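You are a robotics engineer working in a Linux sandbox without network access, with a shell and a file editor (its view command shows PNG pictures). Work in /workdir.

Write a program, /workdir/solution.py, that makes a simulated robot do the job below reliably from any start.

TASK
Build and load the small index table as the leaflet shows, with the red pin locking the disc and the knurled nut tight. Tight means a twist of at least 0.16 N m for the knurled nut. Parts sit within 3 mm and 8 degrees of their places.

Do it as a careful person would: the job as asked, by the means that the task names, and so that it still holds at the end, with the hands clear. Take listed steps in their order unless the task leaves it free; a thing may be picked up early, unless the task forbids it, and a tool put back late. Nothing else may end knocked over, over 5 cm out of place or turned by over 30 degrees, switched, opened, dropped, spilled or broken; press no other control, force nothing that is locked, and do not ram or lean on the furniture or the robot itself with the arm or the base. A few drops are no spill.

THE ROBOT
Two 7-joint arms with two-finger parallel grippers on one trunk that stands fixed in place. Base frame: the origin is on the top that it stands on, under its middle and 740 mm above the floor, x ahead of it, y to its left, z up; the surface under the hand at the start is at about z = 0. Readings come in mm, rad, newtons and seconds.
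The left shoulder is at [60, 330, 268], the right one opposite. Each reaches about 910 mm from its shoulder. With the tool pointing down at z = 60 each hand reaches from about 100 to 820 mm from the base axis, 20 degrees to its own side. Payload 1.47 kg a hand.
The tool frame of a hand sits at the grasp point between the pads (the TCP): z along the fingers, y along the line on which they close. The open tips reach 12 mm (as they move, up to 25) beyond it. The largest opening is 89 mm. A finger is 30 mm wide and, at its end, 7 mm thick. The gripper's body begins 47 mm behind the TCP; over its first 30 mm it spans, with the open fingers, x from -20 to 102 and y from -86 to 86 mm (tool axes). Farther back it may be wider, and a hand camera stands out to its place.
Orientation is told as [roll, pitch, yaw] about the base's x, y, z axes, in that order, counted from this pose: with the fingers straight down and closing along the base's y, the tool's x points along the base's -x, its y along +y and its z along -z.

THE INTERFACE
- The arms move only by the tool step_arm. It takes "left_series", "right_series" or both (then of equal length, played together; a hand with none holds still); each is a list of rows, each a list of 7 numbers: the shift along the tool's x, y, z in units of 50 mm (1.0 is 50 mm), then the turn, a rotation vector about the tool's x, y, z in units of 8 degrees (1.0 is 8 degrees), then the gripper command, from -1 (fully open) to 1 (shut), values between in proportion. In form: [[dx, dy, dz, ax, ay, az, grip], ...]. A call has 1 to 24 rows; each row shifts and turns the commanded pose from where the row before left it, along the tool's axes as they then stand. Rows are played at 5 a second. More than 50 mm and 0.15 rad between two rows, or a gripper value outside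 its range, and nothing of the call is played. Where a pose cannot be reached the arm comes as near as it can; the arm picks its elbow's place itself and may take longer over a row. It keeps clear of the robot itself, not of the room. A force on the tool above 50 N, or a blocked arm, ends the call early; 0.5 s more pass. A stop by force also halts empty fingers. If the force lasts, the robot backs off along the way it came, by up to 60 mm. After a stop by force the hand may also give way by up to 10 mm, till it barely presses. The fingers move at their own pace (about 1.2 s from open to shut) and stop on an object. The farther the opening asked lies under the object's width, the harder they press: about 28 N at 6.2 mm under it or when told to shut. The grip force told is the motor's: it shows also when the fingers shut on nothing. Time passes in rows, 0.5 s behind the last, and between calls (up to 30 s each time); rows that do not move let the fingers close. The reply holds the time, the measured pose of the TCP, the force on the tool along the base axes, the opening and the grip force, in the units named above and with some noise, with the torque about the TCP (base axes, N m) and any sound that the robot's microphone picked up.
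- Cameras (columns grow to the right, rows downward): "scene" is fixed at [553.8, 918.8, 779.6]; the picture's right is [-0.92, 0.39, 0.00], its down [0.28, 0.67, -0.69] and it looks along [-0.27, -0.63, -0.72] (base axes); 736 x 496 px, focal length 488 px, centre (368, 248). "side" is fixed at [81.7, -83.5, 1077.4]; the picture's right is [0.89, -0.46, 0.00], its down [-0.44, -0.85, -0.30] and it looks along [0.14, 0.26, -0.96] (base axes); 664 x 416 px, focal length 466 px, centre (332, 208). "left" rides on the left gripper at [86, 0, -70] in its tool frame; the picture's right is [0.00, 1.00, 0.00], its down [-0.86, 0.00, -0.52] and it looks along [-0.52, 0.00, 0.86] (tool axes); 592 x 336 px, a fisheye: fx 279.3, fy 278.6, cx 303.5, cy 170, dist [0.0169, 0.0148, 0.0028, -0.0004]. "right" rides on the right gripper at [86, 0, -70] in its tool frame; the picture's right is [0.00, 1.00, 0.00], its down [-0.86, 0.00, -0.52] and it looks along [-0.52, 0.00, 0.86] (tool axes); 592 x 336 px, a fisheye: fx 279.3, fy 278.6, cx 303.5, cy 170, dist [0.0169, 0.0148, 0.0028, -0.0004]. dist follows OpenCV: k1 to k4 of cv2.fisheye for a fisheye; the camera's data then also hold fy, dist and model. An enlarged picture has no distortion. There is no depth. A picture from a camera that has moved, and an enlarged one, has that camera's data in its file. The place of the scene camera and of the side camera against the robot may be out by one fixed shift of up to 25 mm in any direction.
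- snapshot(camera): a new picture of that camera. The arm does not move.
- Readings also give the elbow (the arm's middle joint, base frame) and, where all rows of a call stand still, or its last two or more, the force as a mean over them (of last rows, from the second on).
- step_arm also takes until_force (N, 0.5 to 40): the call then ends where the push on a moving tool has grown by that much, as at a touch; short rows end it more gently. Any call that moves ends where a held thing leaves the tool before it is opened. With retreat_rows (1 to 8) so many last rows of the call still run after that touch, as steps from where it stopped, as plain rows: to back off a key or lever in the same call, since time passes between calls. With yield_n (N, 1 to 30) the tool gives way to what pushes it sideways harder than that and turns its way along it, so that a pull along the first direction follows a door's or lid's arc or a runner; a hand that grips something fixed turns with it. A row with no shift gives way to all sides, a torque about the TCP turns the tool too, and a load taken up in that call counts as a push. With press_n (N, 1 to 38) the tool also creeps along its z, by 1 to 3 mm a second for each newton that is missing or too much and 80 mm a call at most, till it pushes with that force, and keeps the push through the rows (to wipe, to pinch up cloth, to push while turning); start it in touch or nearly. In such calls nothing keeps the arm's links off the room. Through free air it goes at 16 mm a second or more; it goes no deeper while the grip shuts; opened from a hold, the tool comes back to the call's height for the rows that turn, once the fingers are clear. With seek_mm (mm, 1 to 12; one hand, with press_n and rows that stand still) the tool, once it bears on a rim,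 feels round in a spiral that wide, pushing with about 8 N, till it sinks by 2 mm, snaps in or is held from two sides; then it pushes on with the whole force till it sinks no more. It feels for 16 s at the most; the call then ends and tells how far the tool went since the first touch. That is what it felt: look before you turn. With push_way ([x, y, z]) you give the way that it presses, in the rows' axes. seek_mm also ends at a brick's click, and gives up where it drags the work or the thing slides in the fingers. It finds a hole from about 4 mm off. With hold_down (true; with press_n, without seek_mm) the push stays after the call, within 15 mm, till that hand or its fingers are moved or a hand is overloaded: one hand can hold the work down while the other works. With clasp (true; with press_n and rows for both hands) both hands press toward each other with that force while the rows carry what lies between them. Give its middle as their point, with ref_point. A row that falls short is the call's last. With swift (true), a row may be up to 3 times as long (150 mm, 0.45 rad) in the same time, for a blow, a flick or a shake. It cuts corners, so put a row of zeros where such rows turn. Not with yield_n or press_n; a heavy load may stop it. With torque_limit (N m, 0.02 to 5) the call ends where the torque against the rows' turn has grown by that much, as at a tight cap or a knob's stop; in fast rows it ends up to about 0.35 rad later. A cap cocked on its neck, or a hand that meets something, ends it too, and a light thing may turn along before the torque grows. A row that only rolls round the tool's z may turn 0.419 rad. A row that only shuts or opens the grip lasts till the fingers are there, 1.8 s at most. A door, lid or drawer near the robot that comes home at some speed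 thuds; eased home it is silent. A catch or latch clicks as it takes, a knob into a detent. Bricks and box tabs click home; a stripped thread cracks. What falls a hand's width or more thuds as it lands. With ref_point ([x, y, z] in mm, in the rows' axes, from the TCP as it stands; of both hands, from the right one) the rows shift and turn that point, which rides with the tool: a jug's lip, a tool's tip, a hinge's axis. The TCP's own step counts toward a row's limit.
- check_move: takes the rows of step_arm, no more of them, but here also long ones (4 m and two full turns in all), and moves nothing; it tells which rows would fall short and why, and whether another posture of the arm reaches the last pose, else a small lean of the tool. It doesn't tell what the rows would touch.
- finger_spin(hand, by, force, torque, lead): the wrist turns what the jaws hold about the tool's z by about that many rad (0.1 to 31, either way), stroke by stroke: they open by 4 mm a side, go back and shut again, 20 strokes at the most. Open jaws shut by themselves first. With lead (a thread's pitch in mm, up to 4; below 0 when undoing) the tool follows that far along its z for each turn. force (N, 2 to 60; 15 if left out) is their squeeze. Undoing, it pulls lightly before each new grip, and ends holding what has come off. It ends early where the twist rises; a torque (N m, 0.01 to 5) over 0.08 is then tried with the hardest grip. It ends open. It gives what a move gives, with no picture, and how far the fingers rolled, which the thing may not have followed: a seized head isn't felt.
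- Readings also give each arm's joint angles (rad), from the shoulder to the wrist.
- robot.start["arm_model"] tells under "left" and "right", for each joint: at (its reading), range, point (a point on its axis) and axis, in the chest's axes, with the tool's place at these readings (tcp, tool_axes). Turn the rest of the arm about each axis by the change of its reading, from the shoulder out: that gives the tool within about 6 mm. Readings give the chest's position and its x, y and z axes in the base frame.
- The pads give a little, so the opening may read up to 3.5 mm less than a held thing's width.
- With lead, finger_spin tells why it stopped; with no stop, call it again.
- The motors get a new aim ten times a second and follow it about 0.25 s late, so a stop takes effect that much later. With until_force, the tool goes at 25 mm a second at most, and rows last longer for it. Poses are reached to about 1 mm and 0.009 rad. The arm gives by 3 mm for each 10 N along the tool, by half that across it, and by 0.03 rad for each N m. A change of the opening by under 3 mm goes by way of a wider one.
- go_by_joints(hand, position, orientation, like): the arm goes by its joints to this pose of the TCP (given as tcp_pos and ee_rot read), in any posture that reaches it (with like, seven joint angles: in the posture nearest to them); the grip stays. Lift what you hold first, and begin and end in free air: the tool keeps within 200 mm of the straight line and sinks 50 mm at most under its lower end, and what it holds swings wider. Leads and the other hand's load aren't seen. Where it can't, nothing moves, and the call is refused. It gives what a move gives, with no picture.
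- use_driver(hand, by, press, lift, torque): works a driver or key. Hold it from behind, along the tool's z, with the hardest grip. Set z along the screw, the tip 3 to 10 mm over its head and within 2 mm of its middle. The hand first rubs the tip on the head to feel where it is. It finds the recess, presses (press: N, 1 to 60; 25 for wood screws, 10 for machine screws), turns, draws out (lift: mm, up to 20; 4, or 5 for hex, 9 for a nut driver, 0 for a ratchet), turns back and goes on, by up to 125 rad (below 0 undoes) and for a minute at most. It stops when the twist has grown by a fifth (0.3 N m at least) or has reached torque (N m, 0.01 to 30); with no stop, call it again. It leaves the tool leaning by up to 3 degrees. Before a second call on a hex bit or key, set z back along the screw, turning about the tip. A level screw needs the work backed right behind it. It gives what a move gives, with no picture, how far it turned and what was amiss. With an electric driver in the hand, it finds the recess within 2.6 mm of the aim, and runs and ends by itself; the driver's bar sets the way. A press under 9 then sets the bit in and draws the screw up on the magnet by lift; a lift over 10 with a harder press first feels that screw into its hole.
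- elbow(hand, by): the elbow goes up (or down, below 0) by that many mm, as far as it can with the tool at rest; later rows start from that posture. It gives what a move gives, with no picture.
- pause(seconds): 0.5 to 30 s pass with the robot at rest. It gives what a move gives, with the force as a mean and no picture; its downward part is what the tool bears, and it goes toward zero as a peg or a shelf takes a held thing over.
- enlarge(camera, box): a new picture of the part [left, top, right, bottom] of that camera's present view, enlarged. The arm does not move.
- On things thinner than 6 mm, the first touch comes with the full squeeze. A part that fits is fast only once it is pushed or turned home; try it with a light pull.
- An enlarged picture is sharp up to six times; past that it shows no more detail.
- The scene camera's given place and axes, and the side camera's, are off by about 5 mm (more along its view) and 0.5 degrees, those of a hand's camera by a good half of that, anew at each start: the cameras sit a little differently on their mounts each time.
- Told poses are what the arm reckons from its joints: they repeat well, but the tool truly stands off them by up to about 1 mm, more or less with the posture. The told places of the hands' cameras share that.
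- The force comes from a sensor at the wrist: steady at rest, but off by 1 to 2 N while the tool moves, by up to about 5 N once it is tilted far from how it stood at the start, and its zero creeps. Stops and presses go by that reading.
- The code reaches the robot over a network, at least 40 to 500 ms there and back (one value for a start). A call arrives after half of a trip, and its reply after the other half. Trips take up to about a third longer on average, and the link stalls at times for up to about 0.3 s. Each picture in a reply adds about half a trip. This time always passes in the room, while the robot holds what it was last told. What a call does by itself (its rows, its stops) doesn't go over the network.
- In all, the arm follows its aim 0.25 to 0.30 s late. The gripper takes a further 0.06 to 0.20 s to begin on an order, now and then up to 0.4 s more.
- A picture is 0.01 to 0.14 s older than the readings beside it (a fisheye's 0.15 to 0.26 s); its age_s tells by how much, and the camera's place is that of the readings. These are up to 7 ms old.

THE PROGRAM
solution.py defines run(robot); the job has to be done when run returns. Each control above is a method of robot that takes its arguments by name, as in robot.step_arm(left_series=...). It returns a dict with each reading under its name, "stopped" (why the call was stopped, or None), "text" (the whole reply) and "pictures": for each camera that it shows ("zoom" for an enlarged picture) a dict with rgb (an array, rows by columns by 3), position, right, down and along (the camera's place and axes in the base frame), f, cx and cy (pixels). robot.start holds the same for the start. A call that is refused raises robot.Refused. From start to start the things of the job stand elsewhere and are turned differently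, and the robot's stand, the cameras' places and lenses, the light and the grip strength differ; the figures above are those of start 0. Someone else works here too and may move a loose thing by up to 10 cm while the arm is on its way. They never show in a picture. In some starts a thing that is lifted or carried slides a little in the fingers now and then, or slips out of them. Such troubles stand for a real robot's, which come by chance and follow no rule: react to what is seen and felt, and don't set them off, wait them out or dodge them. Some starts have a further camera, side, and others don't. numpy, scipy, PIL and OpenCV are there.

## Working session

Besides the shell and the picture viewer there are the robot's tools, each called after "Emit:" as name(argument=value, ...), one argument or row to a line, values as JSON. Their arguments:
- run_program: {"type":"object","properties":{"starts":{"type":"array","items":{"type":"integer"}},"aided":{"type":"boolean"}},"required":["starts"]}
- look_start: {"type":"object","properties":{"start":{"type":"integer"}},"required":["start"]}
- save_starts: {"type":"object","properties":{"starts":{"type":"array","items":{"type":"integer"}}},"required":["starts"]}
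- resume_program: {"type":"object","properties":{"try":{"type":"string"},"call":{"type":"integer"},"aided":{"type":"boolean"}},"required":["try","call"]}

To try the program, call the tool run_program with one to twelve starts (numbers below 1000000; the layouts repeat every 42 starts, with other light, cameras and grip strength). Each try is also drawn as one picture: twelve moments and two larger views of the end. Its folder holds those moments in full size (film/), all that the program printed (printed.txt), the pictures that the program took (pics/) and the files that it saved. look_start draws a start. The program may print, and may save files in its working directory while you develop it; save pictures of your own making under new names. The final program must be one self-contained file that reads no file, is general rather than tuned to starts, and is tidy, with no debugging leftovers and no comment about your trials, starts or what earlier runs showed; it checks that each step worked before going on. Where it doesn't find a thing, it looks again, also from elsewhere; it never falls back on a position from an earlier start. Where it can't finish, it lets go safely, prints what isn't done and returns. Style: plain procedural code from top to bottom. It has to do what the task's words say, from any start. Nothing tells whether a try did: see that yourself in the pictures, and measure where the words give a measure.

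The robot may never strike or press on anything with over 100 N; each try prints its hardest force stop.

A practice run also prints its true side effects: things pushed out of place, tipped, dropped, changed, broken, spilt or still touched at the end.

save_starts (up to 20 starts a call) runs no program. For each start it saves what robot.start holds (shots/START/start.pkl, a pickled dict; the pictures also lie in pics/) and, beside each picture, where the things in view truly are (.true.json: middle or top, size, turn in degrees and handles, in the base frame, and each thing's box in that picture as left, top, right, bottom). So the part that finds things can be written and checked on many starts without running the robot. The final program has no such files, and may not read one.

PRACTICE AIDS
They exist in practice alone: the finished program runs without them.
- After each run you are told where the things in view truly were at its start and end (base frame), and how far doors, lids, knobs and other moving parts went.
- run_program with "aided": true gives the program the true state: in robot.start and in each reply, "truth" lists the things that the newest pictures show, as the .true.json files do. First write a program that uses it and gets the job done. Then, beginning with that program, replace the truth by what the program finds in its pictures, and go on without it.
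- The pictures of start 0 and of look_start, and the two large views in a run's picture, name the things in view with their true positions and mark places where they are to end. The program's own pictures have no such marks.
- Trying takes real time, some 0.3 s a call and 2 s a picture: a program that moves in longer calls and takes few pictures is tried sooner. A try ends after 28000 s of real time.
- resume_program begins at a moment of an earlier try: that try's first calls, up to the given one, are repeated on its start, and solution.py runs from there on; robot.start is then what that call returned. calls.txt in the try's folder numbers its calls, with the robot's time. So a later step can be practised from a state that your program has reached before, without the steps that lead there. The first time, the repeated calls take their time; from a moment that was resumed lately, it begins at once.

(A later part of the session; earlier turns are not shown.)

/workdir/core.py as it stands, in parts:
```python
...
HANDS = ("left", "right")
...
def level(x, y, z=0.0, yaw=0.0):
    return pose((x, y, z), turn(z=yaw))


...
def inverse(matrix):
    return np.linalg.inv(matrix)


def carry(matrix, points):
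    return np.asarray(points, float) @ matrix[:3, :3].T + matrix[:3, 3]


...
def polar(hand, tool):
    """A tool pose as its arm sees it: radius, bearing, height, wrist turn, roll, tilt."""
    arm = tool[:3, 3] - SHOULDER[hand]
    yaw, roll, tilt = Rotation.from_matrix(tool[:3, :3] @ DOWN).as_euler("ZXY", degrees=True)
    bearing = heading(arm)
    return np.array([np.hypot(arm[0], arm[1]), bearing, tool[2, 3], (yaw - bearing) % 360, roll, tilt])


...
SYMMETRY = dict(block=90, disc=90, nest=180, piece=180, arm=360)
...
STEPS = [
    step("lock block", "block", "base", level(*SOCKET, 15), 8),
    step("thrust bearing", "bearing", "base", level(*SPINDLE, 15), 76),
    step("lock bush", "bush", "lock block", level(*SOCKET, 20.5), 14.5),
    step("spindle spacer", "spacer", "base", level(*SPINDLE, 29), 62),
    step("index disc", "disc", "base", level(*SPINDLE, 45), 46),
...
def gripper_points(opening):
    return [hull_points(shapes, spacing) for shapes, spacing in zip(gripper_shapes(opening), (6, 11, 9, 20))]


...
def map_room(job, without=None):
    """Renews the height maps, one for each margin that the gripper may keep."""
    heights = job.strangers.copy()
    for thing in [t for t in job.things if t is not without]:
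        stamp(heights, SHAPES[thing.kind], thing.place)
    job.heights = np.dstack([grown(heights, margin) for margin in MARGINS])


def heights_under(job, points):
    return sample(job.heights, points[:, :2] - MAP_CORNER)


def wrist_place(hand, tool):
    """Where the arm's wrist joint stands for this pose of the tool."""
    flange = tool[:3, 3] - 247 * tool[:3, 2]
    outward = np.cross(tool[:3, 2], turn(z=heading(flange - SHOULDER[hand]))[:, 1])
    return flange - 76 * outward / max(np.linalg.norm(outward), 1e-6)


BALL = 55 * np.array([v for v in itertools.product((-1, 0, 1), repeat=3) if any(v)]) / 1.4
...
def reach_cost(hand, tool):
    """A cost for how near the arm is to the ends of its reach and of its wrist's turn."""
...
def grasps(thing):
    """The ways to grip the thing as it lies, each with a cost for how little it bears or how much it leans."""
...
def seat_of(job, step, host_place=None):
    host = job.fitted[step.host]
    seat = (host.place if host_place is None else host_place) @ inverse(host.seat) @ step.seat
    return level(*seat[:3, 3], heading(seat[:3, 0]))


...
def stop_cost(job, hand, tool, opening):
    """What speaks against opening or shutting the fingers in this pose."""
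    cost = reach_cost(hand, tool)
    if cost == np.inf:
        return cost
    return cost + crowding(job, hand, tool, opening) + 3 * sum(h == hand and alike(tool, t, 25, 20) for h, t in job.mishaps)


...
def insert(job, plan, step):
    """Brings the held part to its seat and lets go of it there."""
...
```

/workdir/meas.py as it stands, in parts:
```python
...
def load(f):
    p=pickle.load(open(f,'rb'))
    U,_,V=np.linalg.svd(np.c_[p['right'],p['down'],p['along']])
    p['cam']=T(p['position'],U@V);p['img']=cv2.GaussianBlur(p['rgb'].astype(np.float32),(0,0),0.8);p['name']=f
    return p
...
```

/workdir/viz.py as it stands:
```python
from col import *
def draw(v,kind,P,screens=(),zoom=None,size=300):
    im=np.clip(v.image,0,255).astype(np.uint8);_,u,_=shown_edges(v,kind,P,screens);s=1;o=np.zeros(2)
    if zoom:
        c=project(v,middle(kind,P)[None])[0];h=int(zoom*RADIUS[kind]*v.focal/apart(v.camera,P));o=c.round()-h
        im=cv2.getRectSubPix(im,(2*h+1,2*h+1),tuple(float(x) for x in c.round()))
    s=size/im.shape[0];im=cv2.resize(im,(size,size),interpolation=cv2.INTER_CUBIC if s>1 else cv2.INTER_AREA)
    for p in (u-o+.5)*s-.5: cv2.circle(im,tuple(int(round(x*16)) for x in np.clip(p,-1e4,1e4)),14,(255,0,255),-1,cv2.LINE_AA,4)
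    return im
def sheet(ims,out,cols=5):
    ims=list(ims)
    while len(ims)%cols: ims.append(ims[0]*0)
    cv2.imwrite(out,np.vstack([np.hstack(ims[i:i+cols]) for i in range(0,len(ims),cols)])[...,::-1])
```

View /workdir/runs/014_start0/film.png

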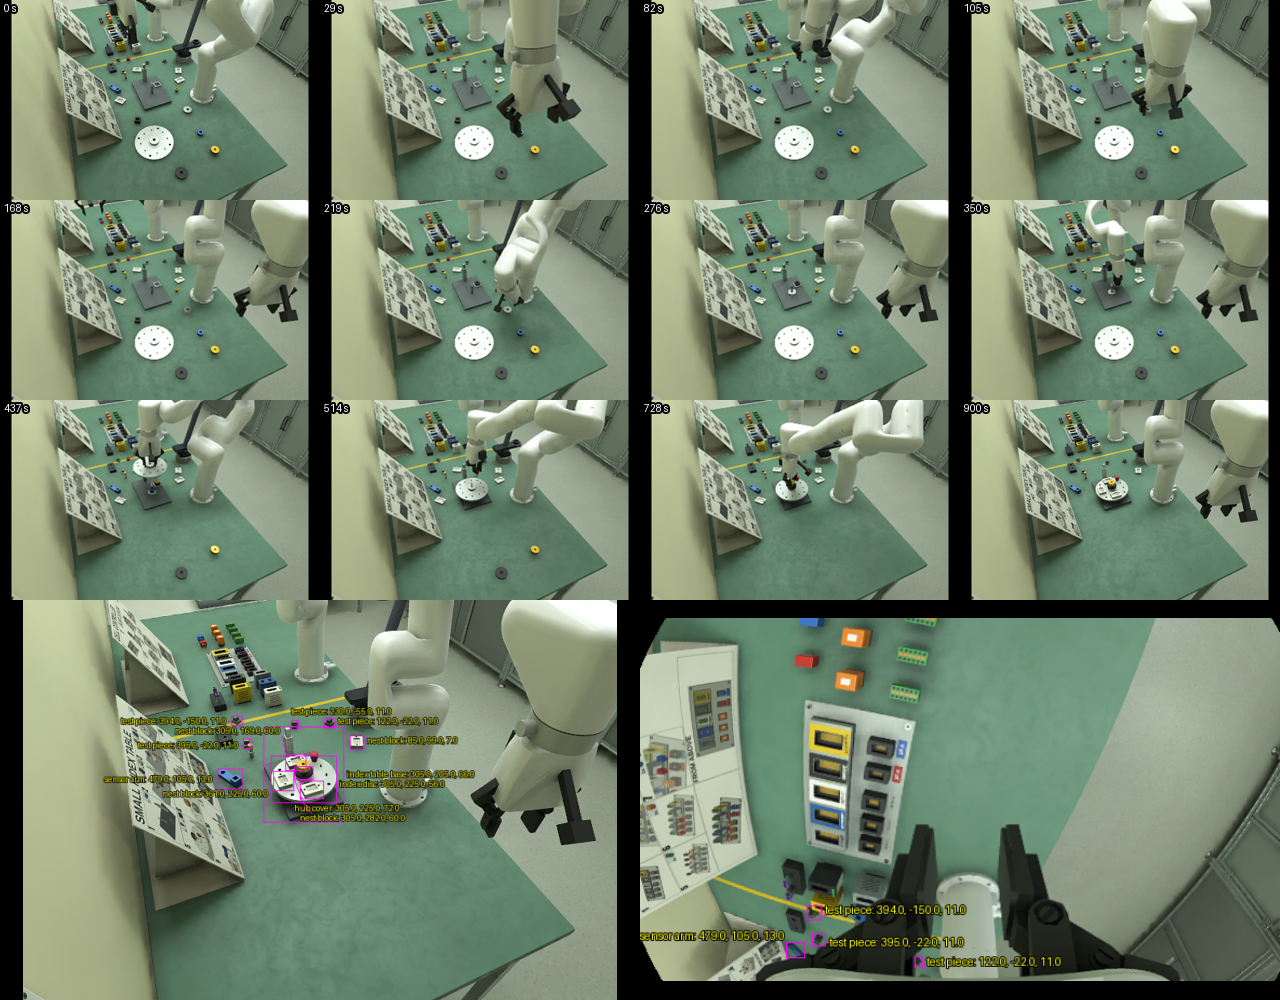

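```bash
cd /workdir && cat > lg.sh <<'E'
#!/bin/bash
# lg.sh run [from-step] : short log
f=$(ls -d /workdir/runs/$1*|head -1)/log.txt
awk -v s="${2:--1}" -v e="${3:-99}" '/== /{k=$4} (k==""&&s<0)||(k!=""&&k>=s&&k<=e)' $f | grep -v -e 'check:' -e '^left_' -e '^right_' -e 'stop: stopped in row.*as much as' | sed -e "s/'push_way.*\]}//" -e 's/stopped in row [0-9]* ([a-z]* hand)//' -e 's/; the commanded pose is now the measured one//' -e 's/  */ /g' -e 's/\[ /[/g' -e 's/ \]/]/g' | cut -c1-${W:-170}
E
chmod +x lg.sh; grep -c check: runs/014_start2/log.txt; ./lg.sh 014_start2 | grep -v -e 'sink to 0 ' -e ' take v' | head -150
```

```text
18
[23 47s] stock nest(557,-403) piece(480,-443) piece(301,-345) piece(341,-423) cover(146,418) spacer(44,120) block(200,306) piece(151,-78) disc(370,238) nest(161,14) senso
[42 105s] cal left [0.25 0.44 1.78] [-0.17 -0.16 0.12]
[48 132s] MOVE SHORT right [445. 64. 239. 50. 0. 0.] [444. 64. 235. 50. -0. 0.] [-0.45 -0.62 1.32 2.08 0.62 1.3 1.77] None
[63 152s] cal right [-3.17 1.93 -1.35] [-0.05 0.08 -0.06]
[63 152s] stock nest(554,-399) piece(477,-439) piece(299,-341) cover(146,418) piece(338,-419) block(200,306) piece(148,-74) spacer(44,120) disc(369,238) nest(160,14) nut(
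[63 152s] == 0 lock block
[80 196s] plan block [200. 306.] left relay=False w=26 pick [151. -9. 193. -22.] c=0.7 drop [446. -65. 65. -22.] c=0.0 price=4.0 held=[5.9 39.3]
[92 226s] held v002 0.97 [-1.79 -0.17 -0.02] [0. 0. -0.16] w 26.0
[92 226s] measure_seat v002 base 0.99 [-1.38 0.62 0.43] [0. -0. 0.02]
[94 231s] sink to 12 left 12.1 xy [0.12 0.64] F [-0.2 0. 0.2]
[95 234s] sink to -2.5 left 0.4 xy [0.12 -0.26] F [0. -0.7 1.3]
[100 240s] is_seated v003 block 1.00 [-0.22 0.38 0.3] [-0.01 -0.19 -0.05]
[100 240s] == 1 thrust bearing
[102 240s] plan bearing [470. -4.] left relay=False w=42 pick [529. -39. 54. 0.] c=0.2 drop [432. -55. 250. -0.] c=1.0 price=1.7 held=[0. 31.4]
[113 267s] held v005 0.99 [0.91 -0.22 -0.2] [-0. 0. -0.] w 41.2
[113 267s] measure_seat v005 base 0.94 [-0.37 0.85 0.34] [-0. 0. -0.17]
[115 272s] sink to 80 left 79.7 xy [0.51 0.41] F [-0.4 0. -0.9]
[117 283s] sink to -2.5 left -0.0 xy [-0.49 -0.19] F [-0.5 -0.8 0.8]
[122 288s] is_seated v006 bearing 1.00 [0.16 0.35 -0.63] [-0.06 -0.01 -0.]
[122 288s] == 2 lock bush
[124 288s] plan bush [365. 398.] left relay=False w=21 pick [313. 12. 78. 0.] c=0.0 drop [448. -64. 64. -0.] c=0.0 price=0.0 held=[-0. 40.7]
[136 316s] held v008 0.99 [0.31 -0.19 0.2] [-0. -0. -0.] w 20.7
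[136 316s] measure_seat v008 block 0.99 [0.86 -0.09 0.15] [0. -0. -0.09]
[138 321s] sink to 18.5 left 19.3 xy [0.6 -0.2] F [-0.2 0.2 -0.2]
[139 323s] sink to -2.5 left 14.8 xy [0.9 -0.3] F [-0.6 0.2 0.6]
[140 330s] step_arm {'press_n': 10, 'seek_mm': 4, : it sank and bears again, or is held from two sides | left joints allow a turn about the tool's z of: [1.745, -5.061] t
[145 337s] is_seated v009 bush 1.00 [1.39 0.29 -0.67] [0.01 0.1 0.]
[145 337s] == 3 spindle spacer
[150 349s] plan spacer [44. 120.] right relay=False w=28 pick [450. 92. 283. 0.] c=0.0 drop [392. 51. 159. -0.] c=0.4 price=0.8 held=[-0. 28.7]
[163 383s] held v011 1.00 [-0.23 0.15 0.46] [0. 0. -0.] w 27.6
[163 383s] measure_seat v011 base 0.92 [-0.92 -0.31 0.23] [-0. -0. -0.15]
[165 388s] sink to 66 left 66.1 xy [-0.48 0.06] F [-0.1 -0.2 0.1]
[167 397s] sink to -2.5 left 1.0 xy [1.02 0.16] F [-0.4 -0.5 1.]
[172 403s] is_seated v012 spacer 1.00 [0.03 -0.12 0.48] [0.02 0.17 -0.]
[172 403s] == 4 index disc
[174 403s] plan disc [369. 238.] right relay=False w=43 pick [647. 61. 207. 0.] c=0.3 drop [392. 51. 129. 0.] c=0.0 price=0.3 held=[-0. 33.5]
[177 408s] measure_seat v013 base 0.87 [-1.05 -0.58 0.39] [-0. 0. 0.01]
[187 430s] held v015 0.93 [-0.26 0.14 2.84] [-0. 0. -0.24] w 43.9
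[189 436s] sink to 50 left 49.7 xy [-0.42 -0.46] F [-0.3 -0.3 -5.1]
[191 443s] sink to -2.5 left 2.3 xy [0.38 -0.56] F [1.3 -0.6 -4.7]
[192 461s] step_arm {'press_n': 10, 'seek_mm': 4, None | right joints allow a turn about the tool's z of: [2.967, -4.712] the right tool went since the first touch: [0.3,
[193 462s] sink to -2.5 left 1.9 xy [0.38 -0.56] F [0.3 1.9 -4.8]
[194 471s] step_arm {'press_n': 10, 'seek_mm': 4, : it sank and bears again, or is held from two sides | right joints allow a turn about the tool's z of: [2.793, -4.712] 
[195 472s] sink to -2.5 left 2.4 xy [-0.12 0.54] F [0.2 -0.4 -4.9]
[196 479s] step_arm {'press_n': 10, 'seek_mm': 4, : it sank and bears again, or is held from two sides | right joints allow a turn about the tool's z of: [2.793, -3.84] t
[201 484s] held v016 0.97 [-0.3 -0.02 0.16] [0.18 -1.21 -0.41] w 43.9
[203 490s] sink to 50 left 50.1 xy [-0.19 0.28] F [0. -0.4 -4.7]
[205 498s] sink to -2.5 left 1.9 xy [0.71 -0.12] F [0. -0.4 -4.9]
[206 506s] step_arm {'press_n': 10, 'seek_mm': 4, : it sank and bears again, or is held from two sides | right joints allow a turn about the tool's z of: [2.967, -3.84] t
[210 512s] is_seated v017 disc 0.97 [0.23 -0.08 0.35] [-0.01 -0.02 0.06]
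[210 512s] == 5 red pin
[212 512s] plan pin [436. -126.] right relay=False w=22 pick [431. 25. 98. -22.] c=0.0 drop [329. 56. 65. 68.] c=0.0 price=0.7 held=[-39.3 37.4]
[222 535s] held v019 0.98 [-1.43 0.06 -0.4] [-0. 0. -0.04] w 22.1
[222 535s] measure_seat v019 disc 0.95 [-1.62 2.52 -0.04] [0. 0. 0.32]
[224 540s] sink to 28 left 27.9 xy [0.22 0.33] F [-1.1 -3.3 0.7]
[225 544s] sink to -2.5 left -2.3 xy [0.02 0.33] F [-1.3 -3.8 2.8]
[230 550s] is_seated v020 pin 1.00 [-0.17 1.8 -0.64] [-0.2 -0.14 0.01]
[230 550s] == 6 hub cover
[236 564s] plan cover [146. 418.] left relay=False w=48 pick [123. 46. 179. -22.] c=1.7 drop [432. -55. 265. -22.] c=0.0 price=7.7 held=[10.1 26.6]
[247 593s] held v022 1.00 [-1.68 -0.25 0.33] [0. 0. -0.34] w 48.1
[247 593s] measure_seat v022 base 1.00 [0.41 1.07 0.07] [-0. 0. -0.01]
[249 598s] sink to 28 left 28.2 xy [0.02 0.29] F [-0.3 0.1 0.2]
[250 602s] sink to -2.5 left 0.5 xy [-1.18 -0.91] F [-1.3 -0.2 1.5]
[255 608s] is_seated v023 cover 1.00 [0.13 -0.04 0.09] [0.42 -0.95 -0.]
[255 608s] == 7 knurled nut
[257 608s] plan nut [433. 103.] left relay=False w=34 pick [437. -31. 106. 0.] c=0.0 drop [432. -55. 265. -0.] c=0.0 price=0.0 held=[-0. 33.4]
[269 635s] held v025 1.00 [0.25 -0.25 0.18] [-0. -0. -0.] w 32.9
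[269 635s] measure_seat v025 base 0.97 [-0.38 0.73 -0.02] [0. -0. -0.01]
[271 640s] sink to 19 left 18.0 xy [0.16 -0.38] F [-0.3 0.2 -1.]
[272 642s] sink to 6 left 14.0 xy [-0.04 -0.68] F [-0.2 0.3 0.2]
[273 710s] finger_spin {'hand': 'left', 'by': 25, 'force': 15, 'torque': 0.3, 'lead': 1.25} None | fingers rolled: 20.769 strokes: 7
[273 710s] PRINT 11.359035681865876 time_s: 709.8
[274 774s] finger_spin {'hand': 'left', 'by': 25, 'force': 15, 'torque': 0.3, 'lead': 1.25} None | fingers rolled: 15.533 strokes: 6
[274 774s] PRINT 8.859035681865876 time_s: 773.5
[275 820s] finger_spin {'hand': 'left', 'by': 25, 'force': 15, 'torque': 0.3, 'lead': 1.25} the twist at the wrist rose to the torque asked for | fingers rolled: 6.336 st
[275 820s] PRINT 7.4590356818658705 time_s: 820.0
[280 829s] is_seated v026 nut 0.94 [0.04 -0.07 0.37] [-0.14 0.01 -0.]
[280 829s] == 8 nest block 1
[285 842s] plan nest [160. 14.] right relay=False w=50 pick [357. 77. 91. 0.] c=0.0 drop [336. 43. 227. 0.] c=2.5 price=6.1 held=[19. 25.1]
[296 870s] held v028 1.00 [1.61 0.16 -0.95] [0. -0. 0.14] w 49.9
[296 870s] measure_seat v028 disc 0.95 [0.13 0.88 0.06] [0. -0. -1.59]
[298 876s] sink to 13 left 12.7 xy [0.29 0.17] F [-0.3 0.2 0.2]
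[299 878s] sink to -2.5 left 5.4 xy [0.79 -0.13] F [-0.3 -0.1 0.3]
[300 896s] step_arm {'press_n': 10, 'seek_mm': 4, None | right joints allow a turn about the tool's z of: [4.712, -2.094] the right tool went since the first touch: [1.6,
[302 900s] MOVE SHORT right [334. 43. 95. 228. 0. 1.] [329. 43. 91. 229. -0. 0.] [0.19 -0.26 0.58 2.72 0.24 0.66 -1.03] None
[305 902s] is_seated v029 nest 1.00 [0.95 0.32 0.14] [-0.07 0.25 0.88]
[305 902s] == 9 nest block 2
[307 902s] plan nest [460. -239.] right relay=False w=50 pick [411. 13. 259. 0.] c=0.0 drop [428. 45. 135. 0.] c=0.4 price=0.4 held=[-0. 25.1]
[317 923s] held v031 1.00 [-0.08 0.17 -0.26] [-0. -0. 0.18] w 49.9
[317 923s] measure_seat v031 disc 0.99 [0.03 0.9 0.17] [0. 0. 0.15]
[319 929s] sink to 13 left 12.8 xy [0.1 0.28] F [-0.4 0. 0.2]
[320 932s] sink to -2.5 left -0.2 xy [0.5 0.38] F [-1.7 -1.3 5.4]
[325 939s] is_seated v032 nest 1.00 [0.24 0.64 -0.05] [-0.19 -0.15 0.08]
[325 939s] == 10 nest block 3
[333 951s] plan nest [219. -311.] left relay=False w=50 pick [661. -76. 266. -12.] c=0.8 drop [391. -51. 141. -12.] c=1.5 price=4.3 held=[1.2 28.1]
[347 987s] held v034 1.00 [-1.18 -0.23 -0.16] [0. -0. -0.07] w 49.9
[347 987s] measure_seat v034 disc 0.98 [0.54 1.51 0.12] [0. -0. 0.65]
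[349 992s] sink to 13 left 13.3 xy [-0.3 -0.03] F [0.2 0.5 -0.6]
[350 995s] sink to -2.5 left -0.7 xy [-0.1 -0.63] F [-0.6 3.4 5.7]
[355 1002s] is_seated v035 nest 1.00 [0.53 -0.87 0.26] [0.4 0.02 -0.02]
[355 1002s] == 11 nest block 4
[360 1014s] plan nest [554. -399.] right relay=False w=50 pick [473. -9. 194. 22.] c=0.0 drop [344. 62. 118. 22.] c=4.0 price=10.5 held=[14.6 37.2]
[372 1042s] held v037 1.00 [-0.15 0.3 -0.17] [-0. -0. 0.59] w 49.9
[372 1042s] measure_seat v037 disc 0.96 [-0.63 0.63 -0.03] [-0. -0. 0.48]
[374 1048s] sink to 13 left 13.5 xy [-0.12 -0.36] F [0.4 -0.6 1.]
[375 1051s] sink to -2.5 left -1.2 xy [0.08 0.64] F [0.1 -1.6 5.3]
[380 1057s] is_seated v038 nest 1.00 [0.16 1.06 -0.04] [-0.53 0.1 -0.03]
[380 1057s] == 12 test piece 1
[382 1057s] plan piece [148. -74.] right relay=False w=11.2 pick [270. 71. 190. 0.] c=0.0 drop [350. 46. 224. 0.] c=0.0 price=0.0 held=[-0. 34.9]
[392 1078s] held v040 1.00 [-1.69 0. -0.09] [0. -0. -0.02] w 12.0
[392 1078s] measure_seat v040 nest 0.99 [-0.24 -0.51 -0.03] [0. 0. -0.26]
[394 1083s] sink to 12 left 11.9 xy [0.06 -0.43] F [-0.2 0. 0.1]
[395 1085s] sink to -2.5 left 6.4 xy [0.26 -0.63] F [-0.2 0. 0.1]
[396 1103s] step_arm {'press_n': 10, 'seek_mm': 4, None | right joints allow a turn about the tool's z of: [4.538, -2.269] the right tool went since the first touch: [-0.
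[398 1108s] MOVE SHORT right [349. 46. 113. 223. 1. 1.] [348. 46. 108. 223. 1. 1.] [0.65 -0.22 0.15 2.65 0.05 0.69 -0.78] None
[401 1111s] is_seated v041 piece 0.98 [-0.06 0.85 3.05] [-0.19 0.03 -0.79]
[401 1111s] FAIL is_seated
[403 1111s] plan piece [305. -80.] right relay=False w=11.2 pick [350. 46. 223. 0.] c=0.0 drop [350. 46. 224. 0.] c=0.0 price=0.0 held=[0. 34.9]
[413 1128s] held v043 1.00 [-1.16 0. -0.05] [0. -0. -0.07] w 12.0
[413 1128s] measure_seat v043 nest 1.00 [-1.42 -0.3 -0.02] [0. 0. -0.44]
[415 1134s] sink to 12 left 12.2 xy [0.05 0.1] F [-0.2 0. 0.]
[416 1137s] sink to -2.5 left 2.6 xy [0.65 0.] F [0.2 -0.2 2.3]
[417 1144s] step_arm {'press_n': 10, 'seek_mm': 4, : it sank and bears again, or is held from two sides | right joints allow a turn about the tool's z of: [4.538, -2.269]
[418 1145s] sink to -2.5 left 1.8 xy [0.85 -3.1] F [0. 0.3 2.3]
[419 1154s] step_arm {'press_n': 10, 'seek_mm': 4, : it sank and bears again, or is held from two sides | right joints allow a turn about the tool's z of: [4.538, -2.269]
[420 1156s] sink to -2.5 left 2.0 xy [-0.85 -0.9] F [0.1 -0.3 2.5]
[421 1162s] step_arm {'press_n': 10, 'seek_mm': 4, : it sank and bears again, or is held from two sides | right joints allow a turn about the tool's z of: [4.538, -2.443]
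[425 1167s] held v044 1.00 [-2.01 0. 2.36] [0. 0.66 -0.29] w 12.0
[425 1167s] measure_seat v044 nest 1.00 [-2.1 -1.4 -0.] [0. -0. -0.85]
[427 1173s] sink to 12 left 11.8 xy [-0.55 -0.43] F [-0.1 0.1 0.2]
[428 1175s] sink to -2.5 left 6.0 xy [0.25 -0.53] F [0.1 0.4 1.9]
[429 1179s] step_arm {'press_n': 10, 'seek_mm': 4, : it sank and bears again, or is held from two sides | right joints allow a turn about the tool's z of: [4.538, -2.269]
[434 1186s] is_seated v045 piece 0.98 [1.96 0.86 1.39] [-0.19 0.18 -1.09]
[434 1186s] == 13 test piece 2
[436 1186s] plan piece [299. -341.] right relay=False w=11.2 pick [239. -3. 258. 0.] c=1.1 drop [430. 45. 135. 0.] c=0.0 price=1.1 held=[0. 34.9]
[446 1207s] held v047 1.00 [-2.09 -0. -0.19] [0. -0. -0.04] w 12.0
[446 1207s] measure_seat v047 nest 1.00 [0.01 -1.96 -0.04] [-0. -0. -1.33]
[448 1212s] sink to 12 left 11.9 xy [0.62 -0.47] F [0. 0.2 0.2]
[449 1215s] sink to -2.5 left 6.1 xy [1.22 0.23] F [0.3 0.5 2.3]
[450 1220s] step_arm {'press_n': 10, 'seek_mm': 4, : it sank and bears again, or is held from two sides | right joints allow a turn about the tool's z of: [2.269, -4.538]
[455 1226s] is_seated v048 piece 0.98 [-1. 2.02 3.13] [1.04 0.21 1.15]
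[455 1226s] FAIL is_seated
[457 1226s] plan piece [361. -24.] right relay=False w=11.2 pick [429. 46. 135. 0.] c=0.0 drop [430. 45. 135. 0.] c=0.0 price=0.0 held=[0. 34.9]
[467 1243s] held v050 1.00 [-0.87 -0. 0.09] [0. -0. -0.02] w 12.0
[467 1243s] measure_seat v050 nest 1.00 [-1.02 -0.61 -0.01] [-0. -0. -0.13]
[469 1249s] sink to 12 left 12.1 xy [0.28 0.03] F [0.2 0.1 0.5]
[470 1252s] sink to -2.5 left 2.0 xy [0.78 0.83] F [-0.5 -0.3 2.7]
[471 1269s] step_arm {'press_n': 10, 'seek_mm': 4, None | right joints allow a turn about the tool's z of: [2.269, -3.84] the right tool went since the first touch: [-1.0
[472 1271s] sink to -2.5 left 2.0 xy [0.28 -5.27] F [0.1 0.8 2.9]
[473 1279s] step_arm {'press_n': 10, 'seek_mm': 4, : it sank and bears again, or is held from two sides | right joints allow a turn about the tool's z of: [2.094, -3.84] 
```

```bash
cd /workdir && W=130 ./lg.sh 014_start2 14 | grep -e plan -e held -e PRINT -e wide -e FAIL -e seated| tail -14; grep -m1 "seek_mm" runs/014_start2/log.txt | cut -c150-; grep  "seek_mm" runs/014_start2/log.txt | grep -o "went since.*" | head -8| cut -c1-200; ls runs/014_start2 | grep -v -e '^v0' -e state; head -5 runs/014_start2/calls.txt | cut -c1-200
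```

```text
[659 1667s] is_seated v076 piece 0.98 [0.49 1.33 3.54] [-0.17 0.02 0.97]
[659 1667s] FAIL is_seated
[661 1667s] plan piece [306. 32.] right relay=False w=11.2 pick [438. 56. 215. 0.] c=0.0 drop [437. 56. 215. 0.] c=0.0 price=0.0 h
[671 1685s] held v078 1.00 [-0.81 0. 0.] [0. -0. -0.09] w 12.0
[680 1718s] is_seated v079 piece 0.99 [-2.76 0.43 1.73] [-0.21 0.43 1.17]
[680 1718s] FAIL is_seated
[682 1718s] plan piece [303. 32.] right relay=False w=11.2 pick [436. 56. 215. 0.] c=0.0 drop [437. 56. 215. 0.] c=0.0 price=0.0 h
[691 1733s] stop: : the held thing left the tool; the commanded pose is now the [1.3 0.4 2.3] w 0.0 
[691 1733s] PRINT The piece slipped out of the fingers; looking for it.
[698 1755s] wide v081 []
[701 1760s] wide v082 []
[701 1760s] FAIL look_again
 elif insert(job, plan, step) and is_seated(job, plan, step):
 if mind_the_drop(job, plan):
(left hand): it sank and bears again, or is held from two sides; the commanded pose is now the measured one | left joints allow a turn about the tool's z of: [1.745, -5.061] the left tool went since the first touch: [4.2, 0.6, -13.1] stopped in row 2 (left hand): it sank and bears again, or is held from two sides; the commanded pose is now the measured one
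went since the first touch: [4.2, 0.6, -13.1] stopped in row 2 (left hand): it sank and bears again, or is held from two sides; the commanded pose is now the measured one
went since the first touch: [0.3, -0.1, -0.2]
went since the first touch: [-1.1, 0.3, 0.1] stopped in row 2 (right hand): it sank and bears again, or is held from two sides; the commanded pose is now the measured one
went since the first touch: [0.0, -1.3, 0.1] stopped in row 2 (right hand): it sank and bears again, or is held from two sides; the commanded pose is now the measured one
went since the first touch: [-0.9, -0.9, 0.0] stopped in row 2 (right hand): it sank and bears again, or is held from two sides; the commanded pose is now the measured one
went since the first touch: [1.6, -1.2, -0.7]
went since the first touch: [-0.8, -1.2, -0.5]
went since the first touch: [-0.5, -3.1, -0.3] stopped in row 2 (right hand): it sank and bears again, or is held from two sides; the commanded pose is now the measured one
calls.txt
film
film.png
log.txt
pics
printed.txt
solution.py
survey23.pkl
survey63.pkl
1 3.9 s go_by_joints
2 8.0 s go_by_joints
3 12.7 s step_arm
4 13.2 s enlarge
5 13.8 s enlarge
```

```bash
cd /workdir && cat tile.py; cat > ov.py <<'E'
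import sys,cv2,numpy as np,glob
# ov.py run cols size n1 n2 ... -> pics/ov.png
d=glob.glob('/workdir/runs/'+sys.argv[1]+'*')[0];c=int(sys.argv[2]);s=int(sys.argv[3])
I=[cv2.resize(cv2.imread(f'{d}/v{int(n):03d}.jpg'),(s,s),interpolation=cv2.INTER_AREA) for n in sys.argv[4:]]
while len(I)%c:I.append(I[0]*0)
cv2.imwrite('/workdir/pics/ov.png',np.vstack([np.hstack(I[i:i+c]) for i in range(0,len(I),c)]))
E
python3 ov.py 014_start2 4 380 2 5 8 15 19 25 28 40
```

```text
import sys
from PIL import Image
def tile(files,out,cols=2,rot=0,scale=1):
    ims=[Image.open(f).convert('RGB').rotate(rot) for f in files]
    ims=[i.resize((int(i.width*scale),int(i.height*scale)),Image.LANCZOS) if scale!=1 else i for i in ims]
    w=max(i.width for i in ims);h=max(i.height for i in ims)
    rows=(len(ims)+cols-1)//cols
    o=Image.new('RGB',(w*cols,h*rows))
    for k,i in enumerate(ims): o.paste(i,((k%cols)*w,(k//cols)*h))
    o.save(out)
if __name__=='__main__':
    tile(sys.argv[5:],sys.argv[1],int(sys.argv[2]),int(sys.argv[3]),float(sys.argv[4]))
```

View /workdir/pics/ov.png

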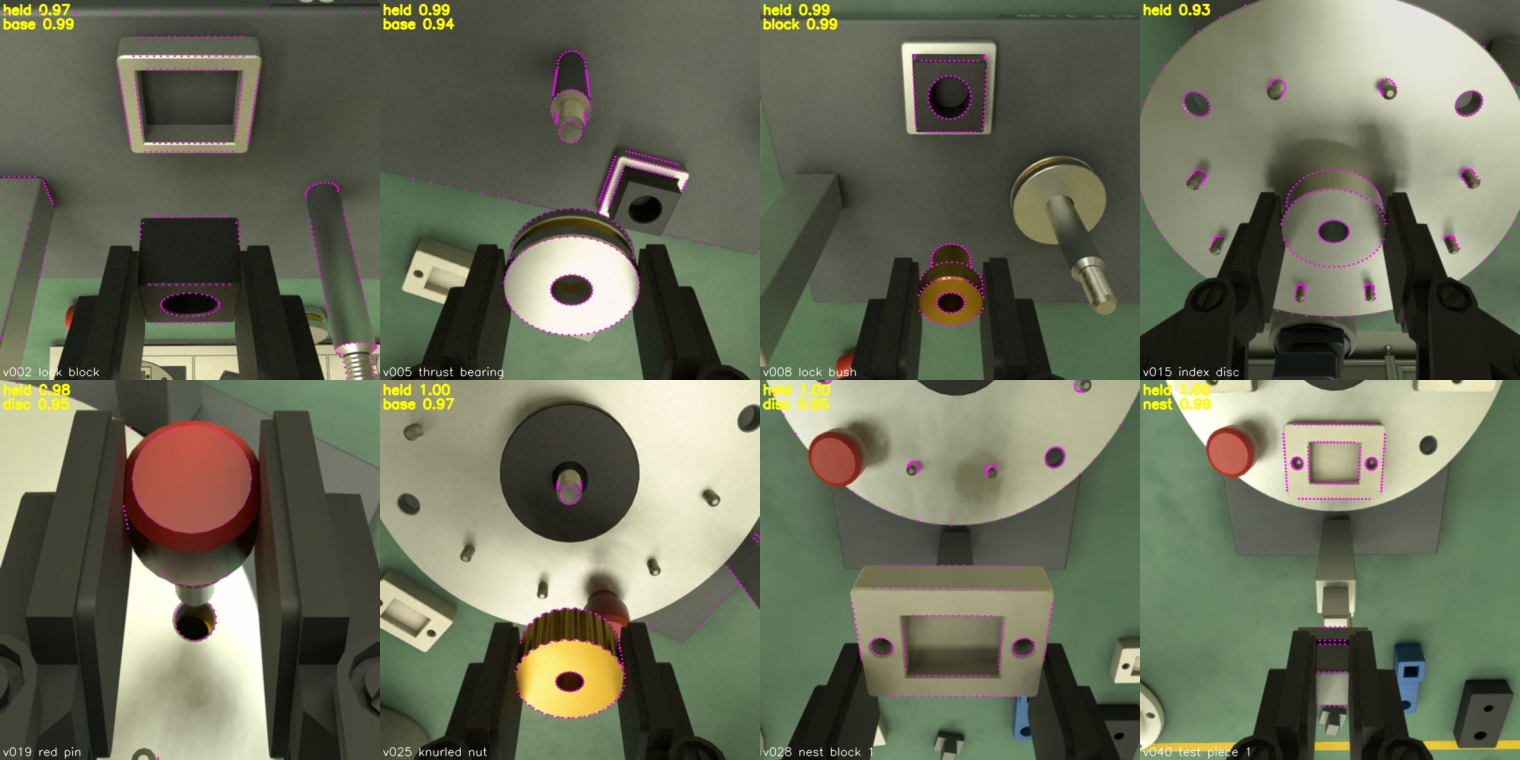

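```bash
cd /workdir && cat > t4.py <<'E'
# t4.py statefile : why no plan
from viz import *
import core,time,sys
np.set_printoptions(precision=1,suppress=True,linewidth=200)
core.reachable=lambda *a,**k:True
def why(job,hand,tool,opening):
    groups=[carry(tool,p) for p in gripper_points(opening)]+[wrist_place(hand,tool)+BALL]
    return [round(float((heights_under(job,p)[:,0]-(p[:,2]-r+.6)).max()),1) for p,r in zip(groups,(0,.5,1,1,1))]
job,k,n=pickle.load(open(sys.argv[1],'rb'));s=STEPS[k];seat=seat_of(job,s)
tg=[seat@level(0,0,0,y) for y in range(0,360,SYMMETRY.get(s.kind,15))]
for t in [t for t in job.things if t.kind==s.kind and t.seat is None]:
    map_room(job,t);print(t.place[:3,3],seat[:3,3])
    for nm in('pick','drop'):
      for h in HANDS:
        R=[]
        for g in grasps(t):
          for tl in ([g.tool] if nm=='pick' else [q@inverse(t.place)@g.tool for q in tg[:4]]):
            if reach_cost(h,tl)<99:
                o=g.width+(11 if nm=='pick' else 2*g.gap);y=why(job,h,tl,o);R.append((round(min(99,stop_cost(job,h,tl,o)+2*g.cost),1),max(y),y,g.width,polar(h,tl).round()))
        R.sort(key=lambda r:r[:2]);print('   ',nm,h,len(R),*R[:3],sep='\n      ')
E
OMP_NUM_THREADS=1 python3 t4.py runs/014_start0/state11.pkl | sed 's/np.float64//;s/array//'; python3 ov.py 014_start0 3 420 19 20 23; grep -h "check:" runs/014_start2/log.txt | cut -c1-150 | awk 'NR%3==0'; grep held runs/014_start2/log.txt | tail -14 | cut -c1-90
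```

```text
[85.7 98.4 -0. ] [248.6 224.4  53. ]
   
      pick
      left
      107
      ((2.5), -4.3, [-4.3, -47.8, -94.3, -176.3, -234.0], 36, ([233., -84.,  27., 330.,   0.,   0.]))
      ((3.6), -4.3, [-4.3, -47.8, -94.3, -176.3, -234.0], 36, ([240., -85.,  27., 331.,   0.,   0.]))
      ((4.1), -4.3, [-4.3, -47.8, -94.3, -176.3, -234.0], 36, ([226., -83.,  27., 329.,   0.,   0.]))
   
      pick
      right
      122
      (0.0, -4.3, [-4.3, -47.8, -94.3, -176.3, -108.0], 36, ([429.,  87.,  27., 160.,   0.,   0.]))
      (1.3, -4.3, [-4.3, -47.8, -94.3, -176.3, -108.0], 36, ([422.,  87.,  27., 160.,   0.,   0.]))
      (1.3, -4.3, [-4.3, -47.8, -94.3, -176.3, -108.0], 36, ([437.,  86.,  27., 160.,   0.,   0.]))
   
      drop
      left
      188
      (99, 5.3, [5.3, -2.5, -99.1, -126.5, -203.8], 50, ([239., -26.,  82.,  26.,   0.,  45.]))
      (99, 5.3, [5.3, -2.5, -99.1, -126.5, -203.8], 50, ([239., -26.,  82.,  26.,  -0.,  45.]))
      (99, 6.7, [6.7, -21.2, -127.4, -155.6, -249.1], 36, ([205., -23.,  83., 113.,   0.,  45.]))
   
      drop
      right
      226
      ((8.3), -8.4, [-8.4, -55.4, -102.4, -203.1, -267.6], 50, ([577.,  74.,  82., 286.,   0., -22.]))
      ((8.3), -8.4, [-8.4, -55.4, -85.8, -203.1, -267.6], 50, ([577.,  74.,  82., 106.,   0.,  22.]))
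      ((8.3), -8.4, [-8.4, -55.4, -102.4, -203.1, -267.6], 50, ([577.,  74.,  82., 286.,  -0., -22.]))
[66 152s]   check: right hand would fall short: row 20, 21, 22, 23 (row 20: the arm would meet the other arm; short by 32.0 mm an
[69 152s]   check: right hand would fall short: row 22 (row 22: the arm would meet the other arm; short by 45.0 mm and 0.0 rad; a
[72 152s]   check: right hand would fall short: row 18, 19, 20, 21, 22, 23 (row 18: the arm would meet the other arm; short by 21
[75 152s]   check: right hand would fall short: row 21, 22, 23 (row 21: the arm would meet the other arm; short by 26.0 mm and 0.
[330 951s]   check: left hand would fall short: row 21, 22, 23 (row 21: the arm would meet the other arm; short by 59.0 mm and 0.0
[344 978s]   check: left hand would fall short: row 2, 3, 4, 5, 6, 7, 8, 9, 10 (row 2: the arm would meet the other arm; short by 
[587 1504s]  plan piece [309.  31.] right relay=False w=11.2 pick [438.  55. 213.   0.] c=
[597 1521s]   held v068 0.95 [ 0.7  -0.01  0.1 ] [ 0.   -0.   -0.18] w 12.0
[603 1557s]   step_arm {'press_n': 10, 'seek_mm': 4, 'push_way': [-0.0069999428334733904, 
[609 1581s]   held v069 1.00 [-1.87 -0.01  1.57] [ 0.01 -1.71 -0.06] w 12.0
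[613 1594s]   step_arm {'press_n': 10, 'seek_mm': 4, 'push_way': [-0.036991558411180805, -
[621 1603s]  plan piece [306.  32.] right relay=False w=11.2 pick [438.  56. 214.   0.] c=
[631 1620s]   held v072 1.00 [-1.25  0.   -0.05] [ 0.   -0.   -0.01] w 12.0
[641 1636s]  plan piece [306.  32.] right relay=False w=11.2 pick [437.  56. 215.   0.] c=
[651 1653s]   held v075 1.00 [-1.82 -0.02  2.58] [-0.   -0.42  0.04] w 12.0
[661 1667s]  plan piece [306.  32.] right relay=False w=11.2 pick [438.  56. 215.   0.] c=
[671 1685s]   held v078 1.00 [-0.81  0.    0.  ] [ 0.   -0.   -0.09] w 12.0
[682 1718s]  plan piece [303.  32.] right relay=False w=11.2 pick [436.  56. 215.   0.] c=
[691 1733s]   stop: stopped in row 1 (right hand): the held thing left the tool; the comma
[691 1733s]   MOVE SHORT right [397.  52. 155. 219.   0.   0.] [437.  56. 110. 216.   0.  
```

View /workdir/pics/ov.png

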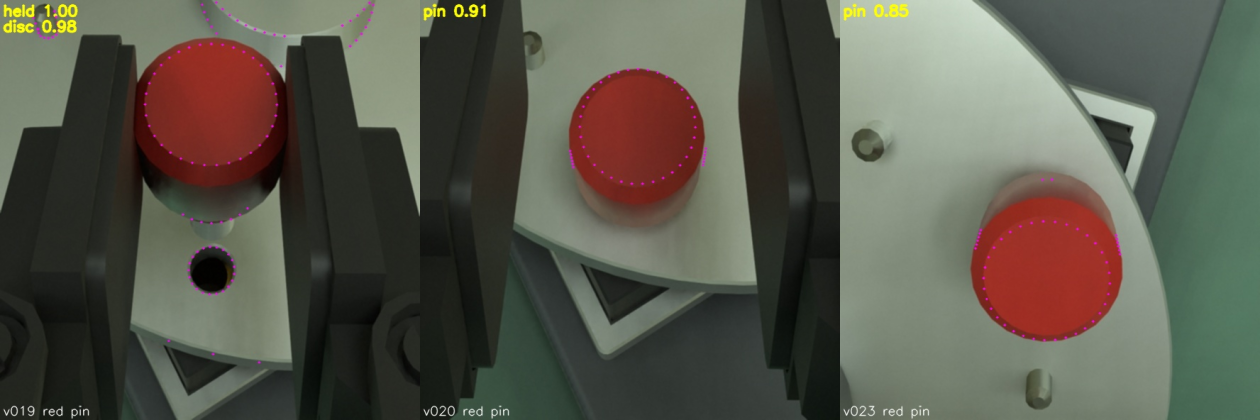

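```bash
cd /workdir && cat >> viz.py <<'E'

def loadv(run,n,k=1):
    d=pickle.load(open(glob.glob(f'/workdir/runs/{run}*')[0]+f'/v{n:03d}_{k}.pkl','rb'));v=SimpleNamespace(**d);v.image=v.image.astype(np.float32);return v
E
cat > /tmp/a.py <<'E'
import sys;sys.path.insert(0,'/workdir')
from viz import *
I=[]
for r,n in(('014_start2',39),('014_start2',40),('014_start2',41),('014_start2',47),('014_start2',18),('014_start0',18),('014_start2',20),('014_start2',19)):
    v=loadv(r,n);I.append(draw(v,v.kind,v.place,v.screens,1.35,400))
sheet(I,'/workdir/pics/ov.png',4)
E
python3 /tmp/a.py
```

```text
(no output)
```

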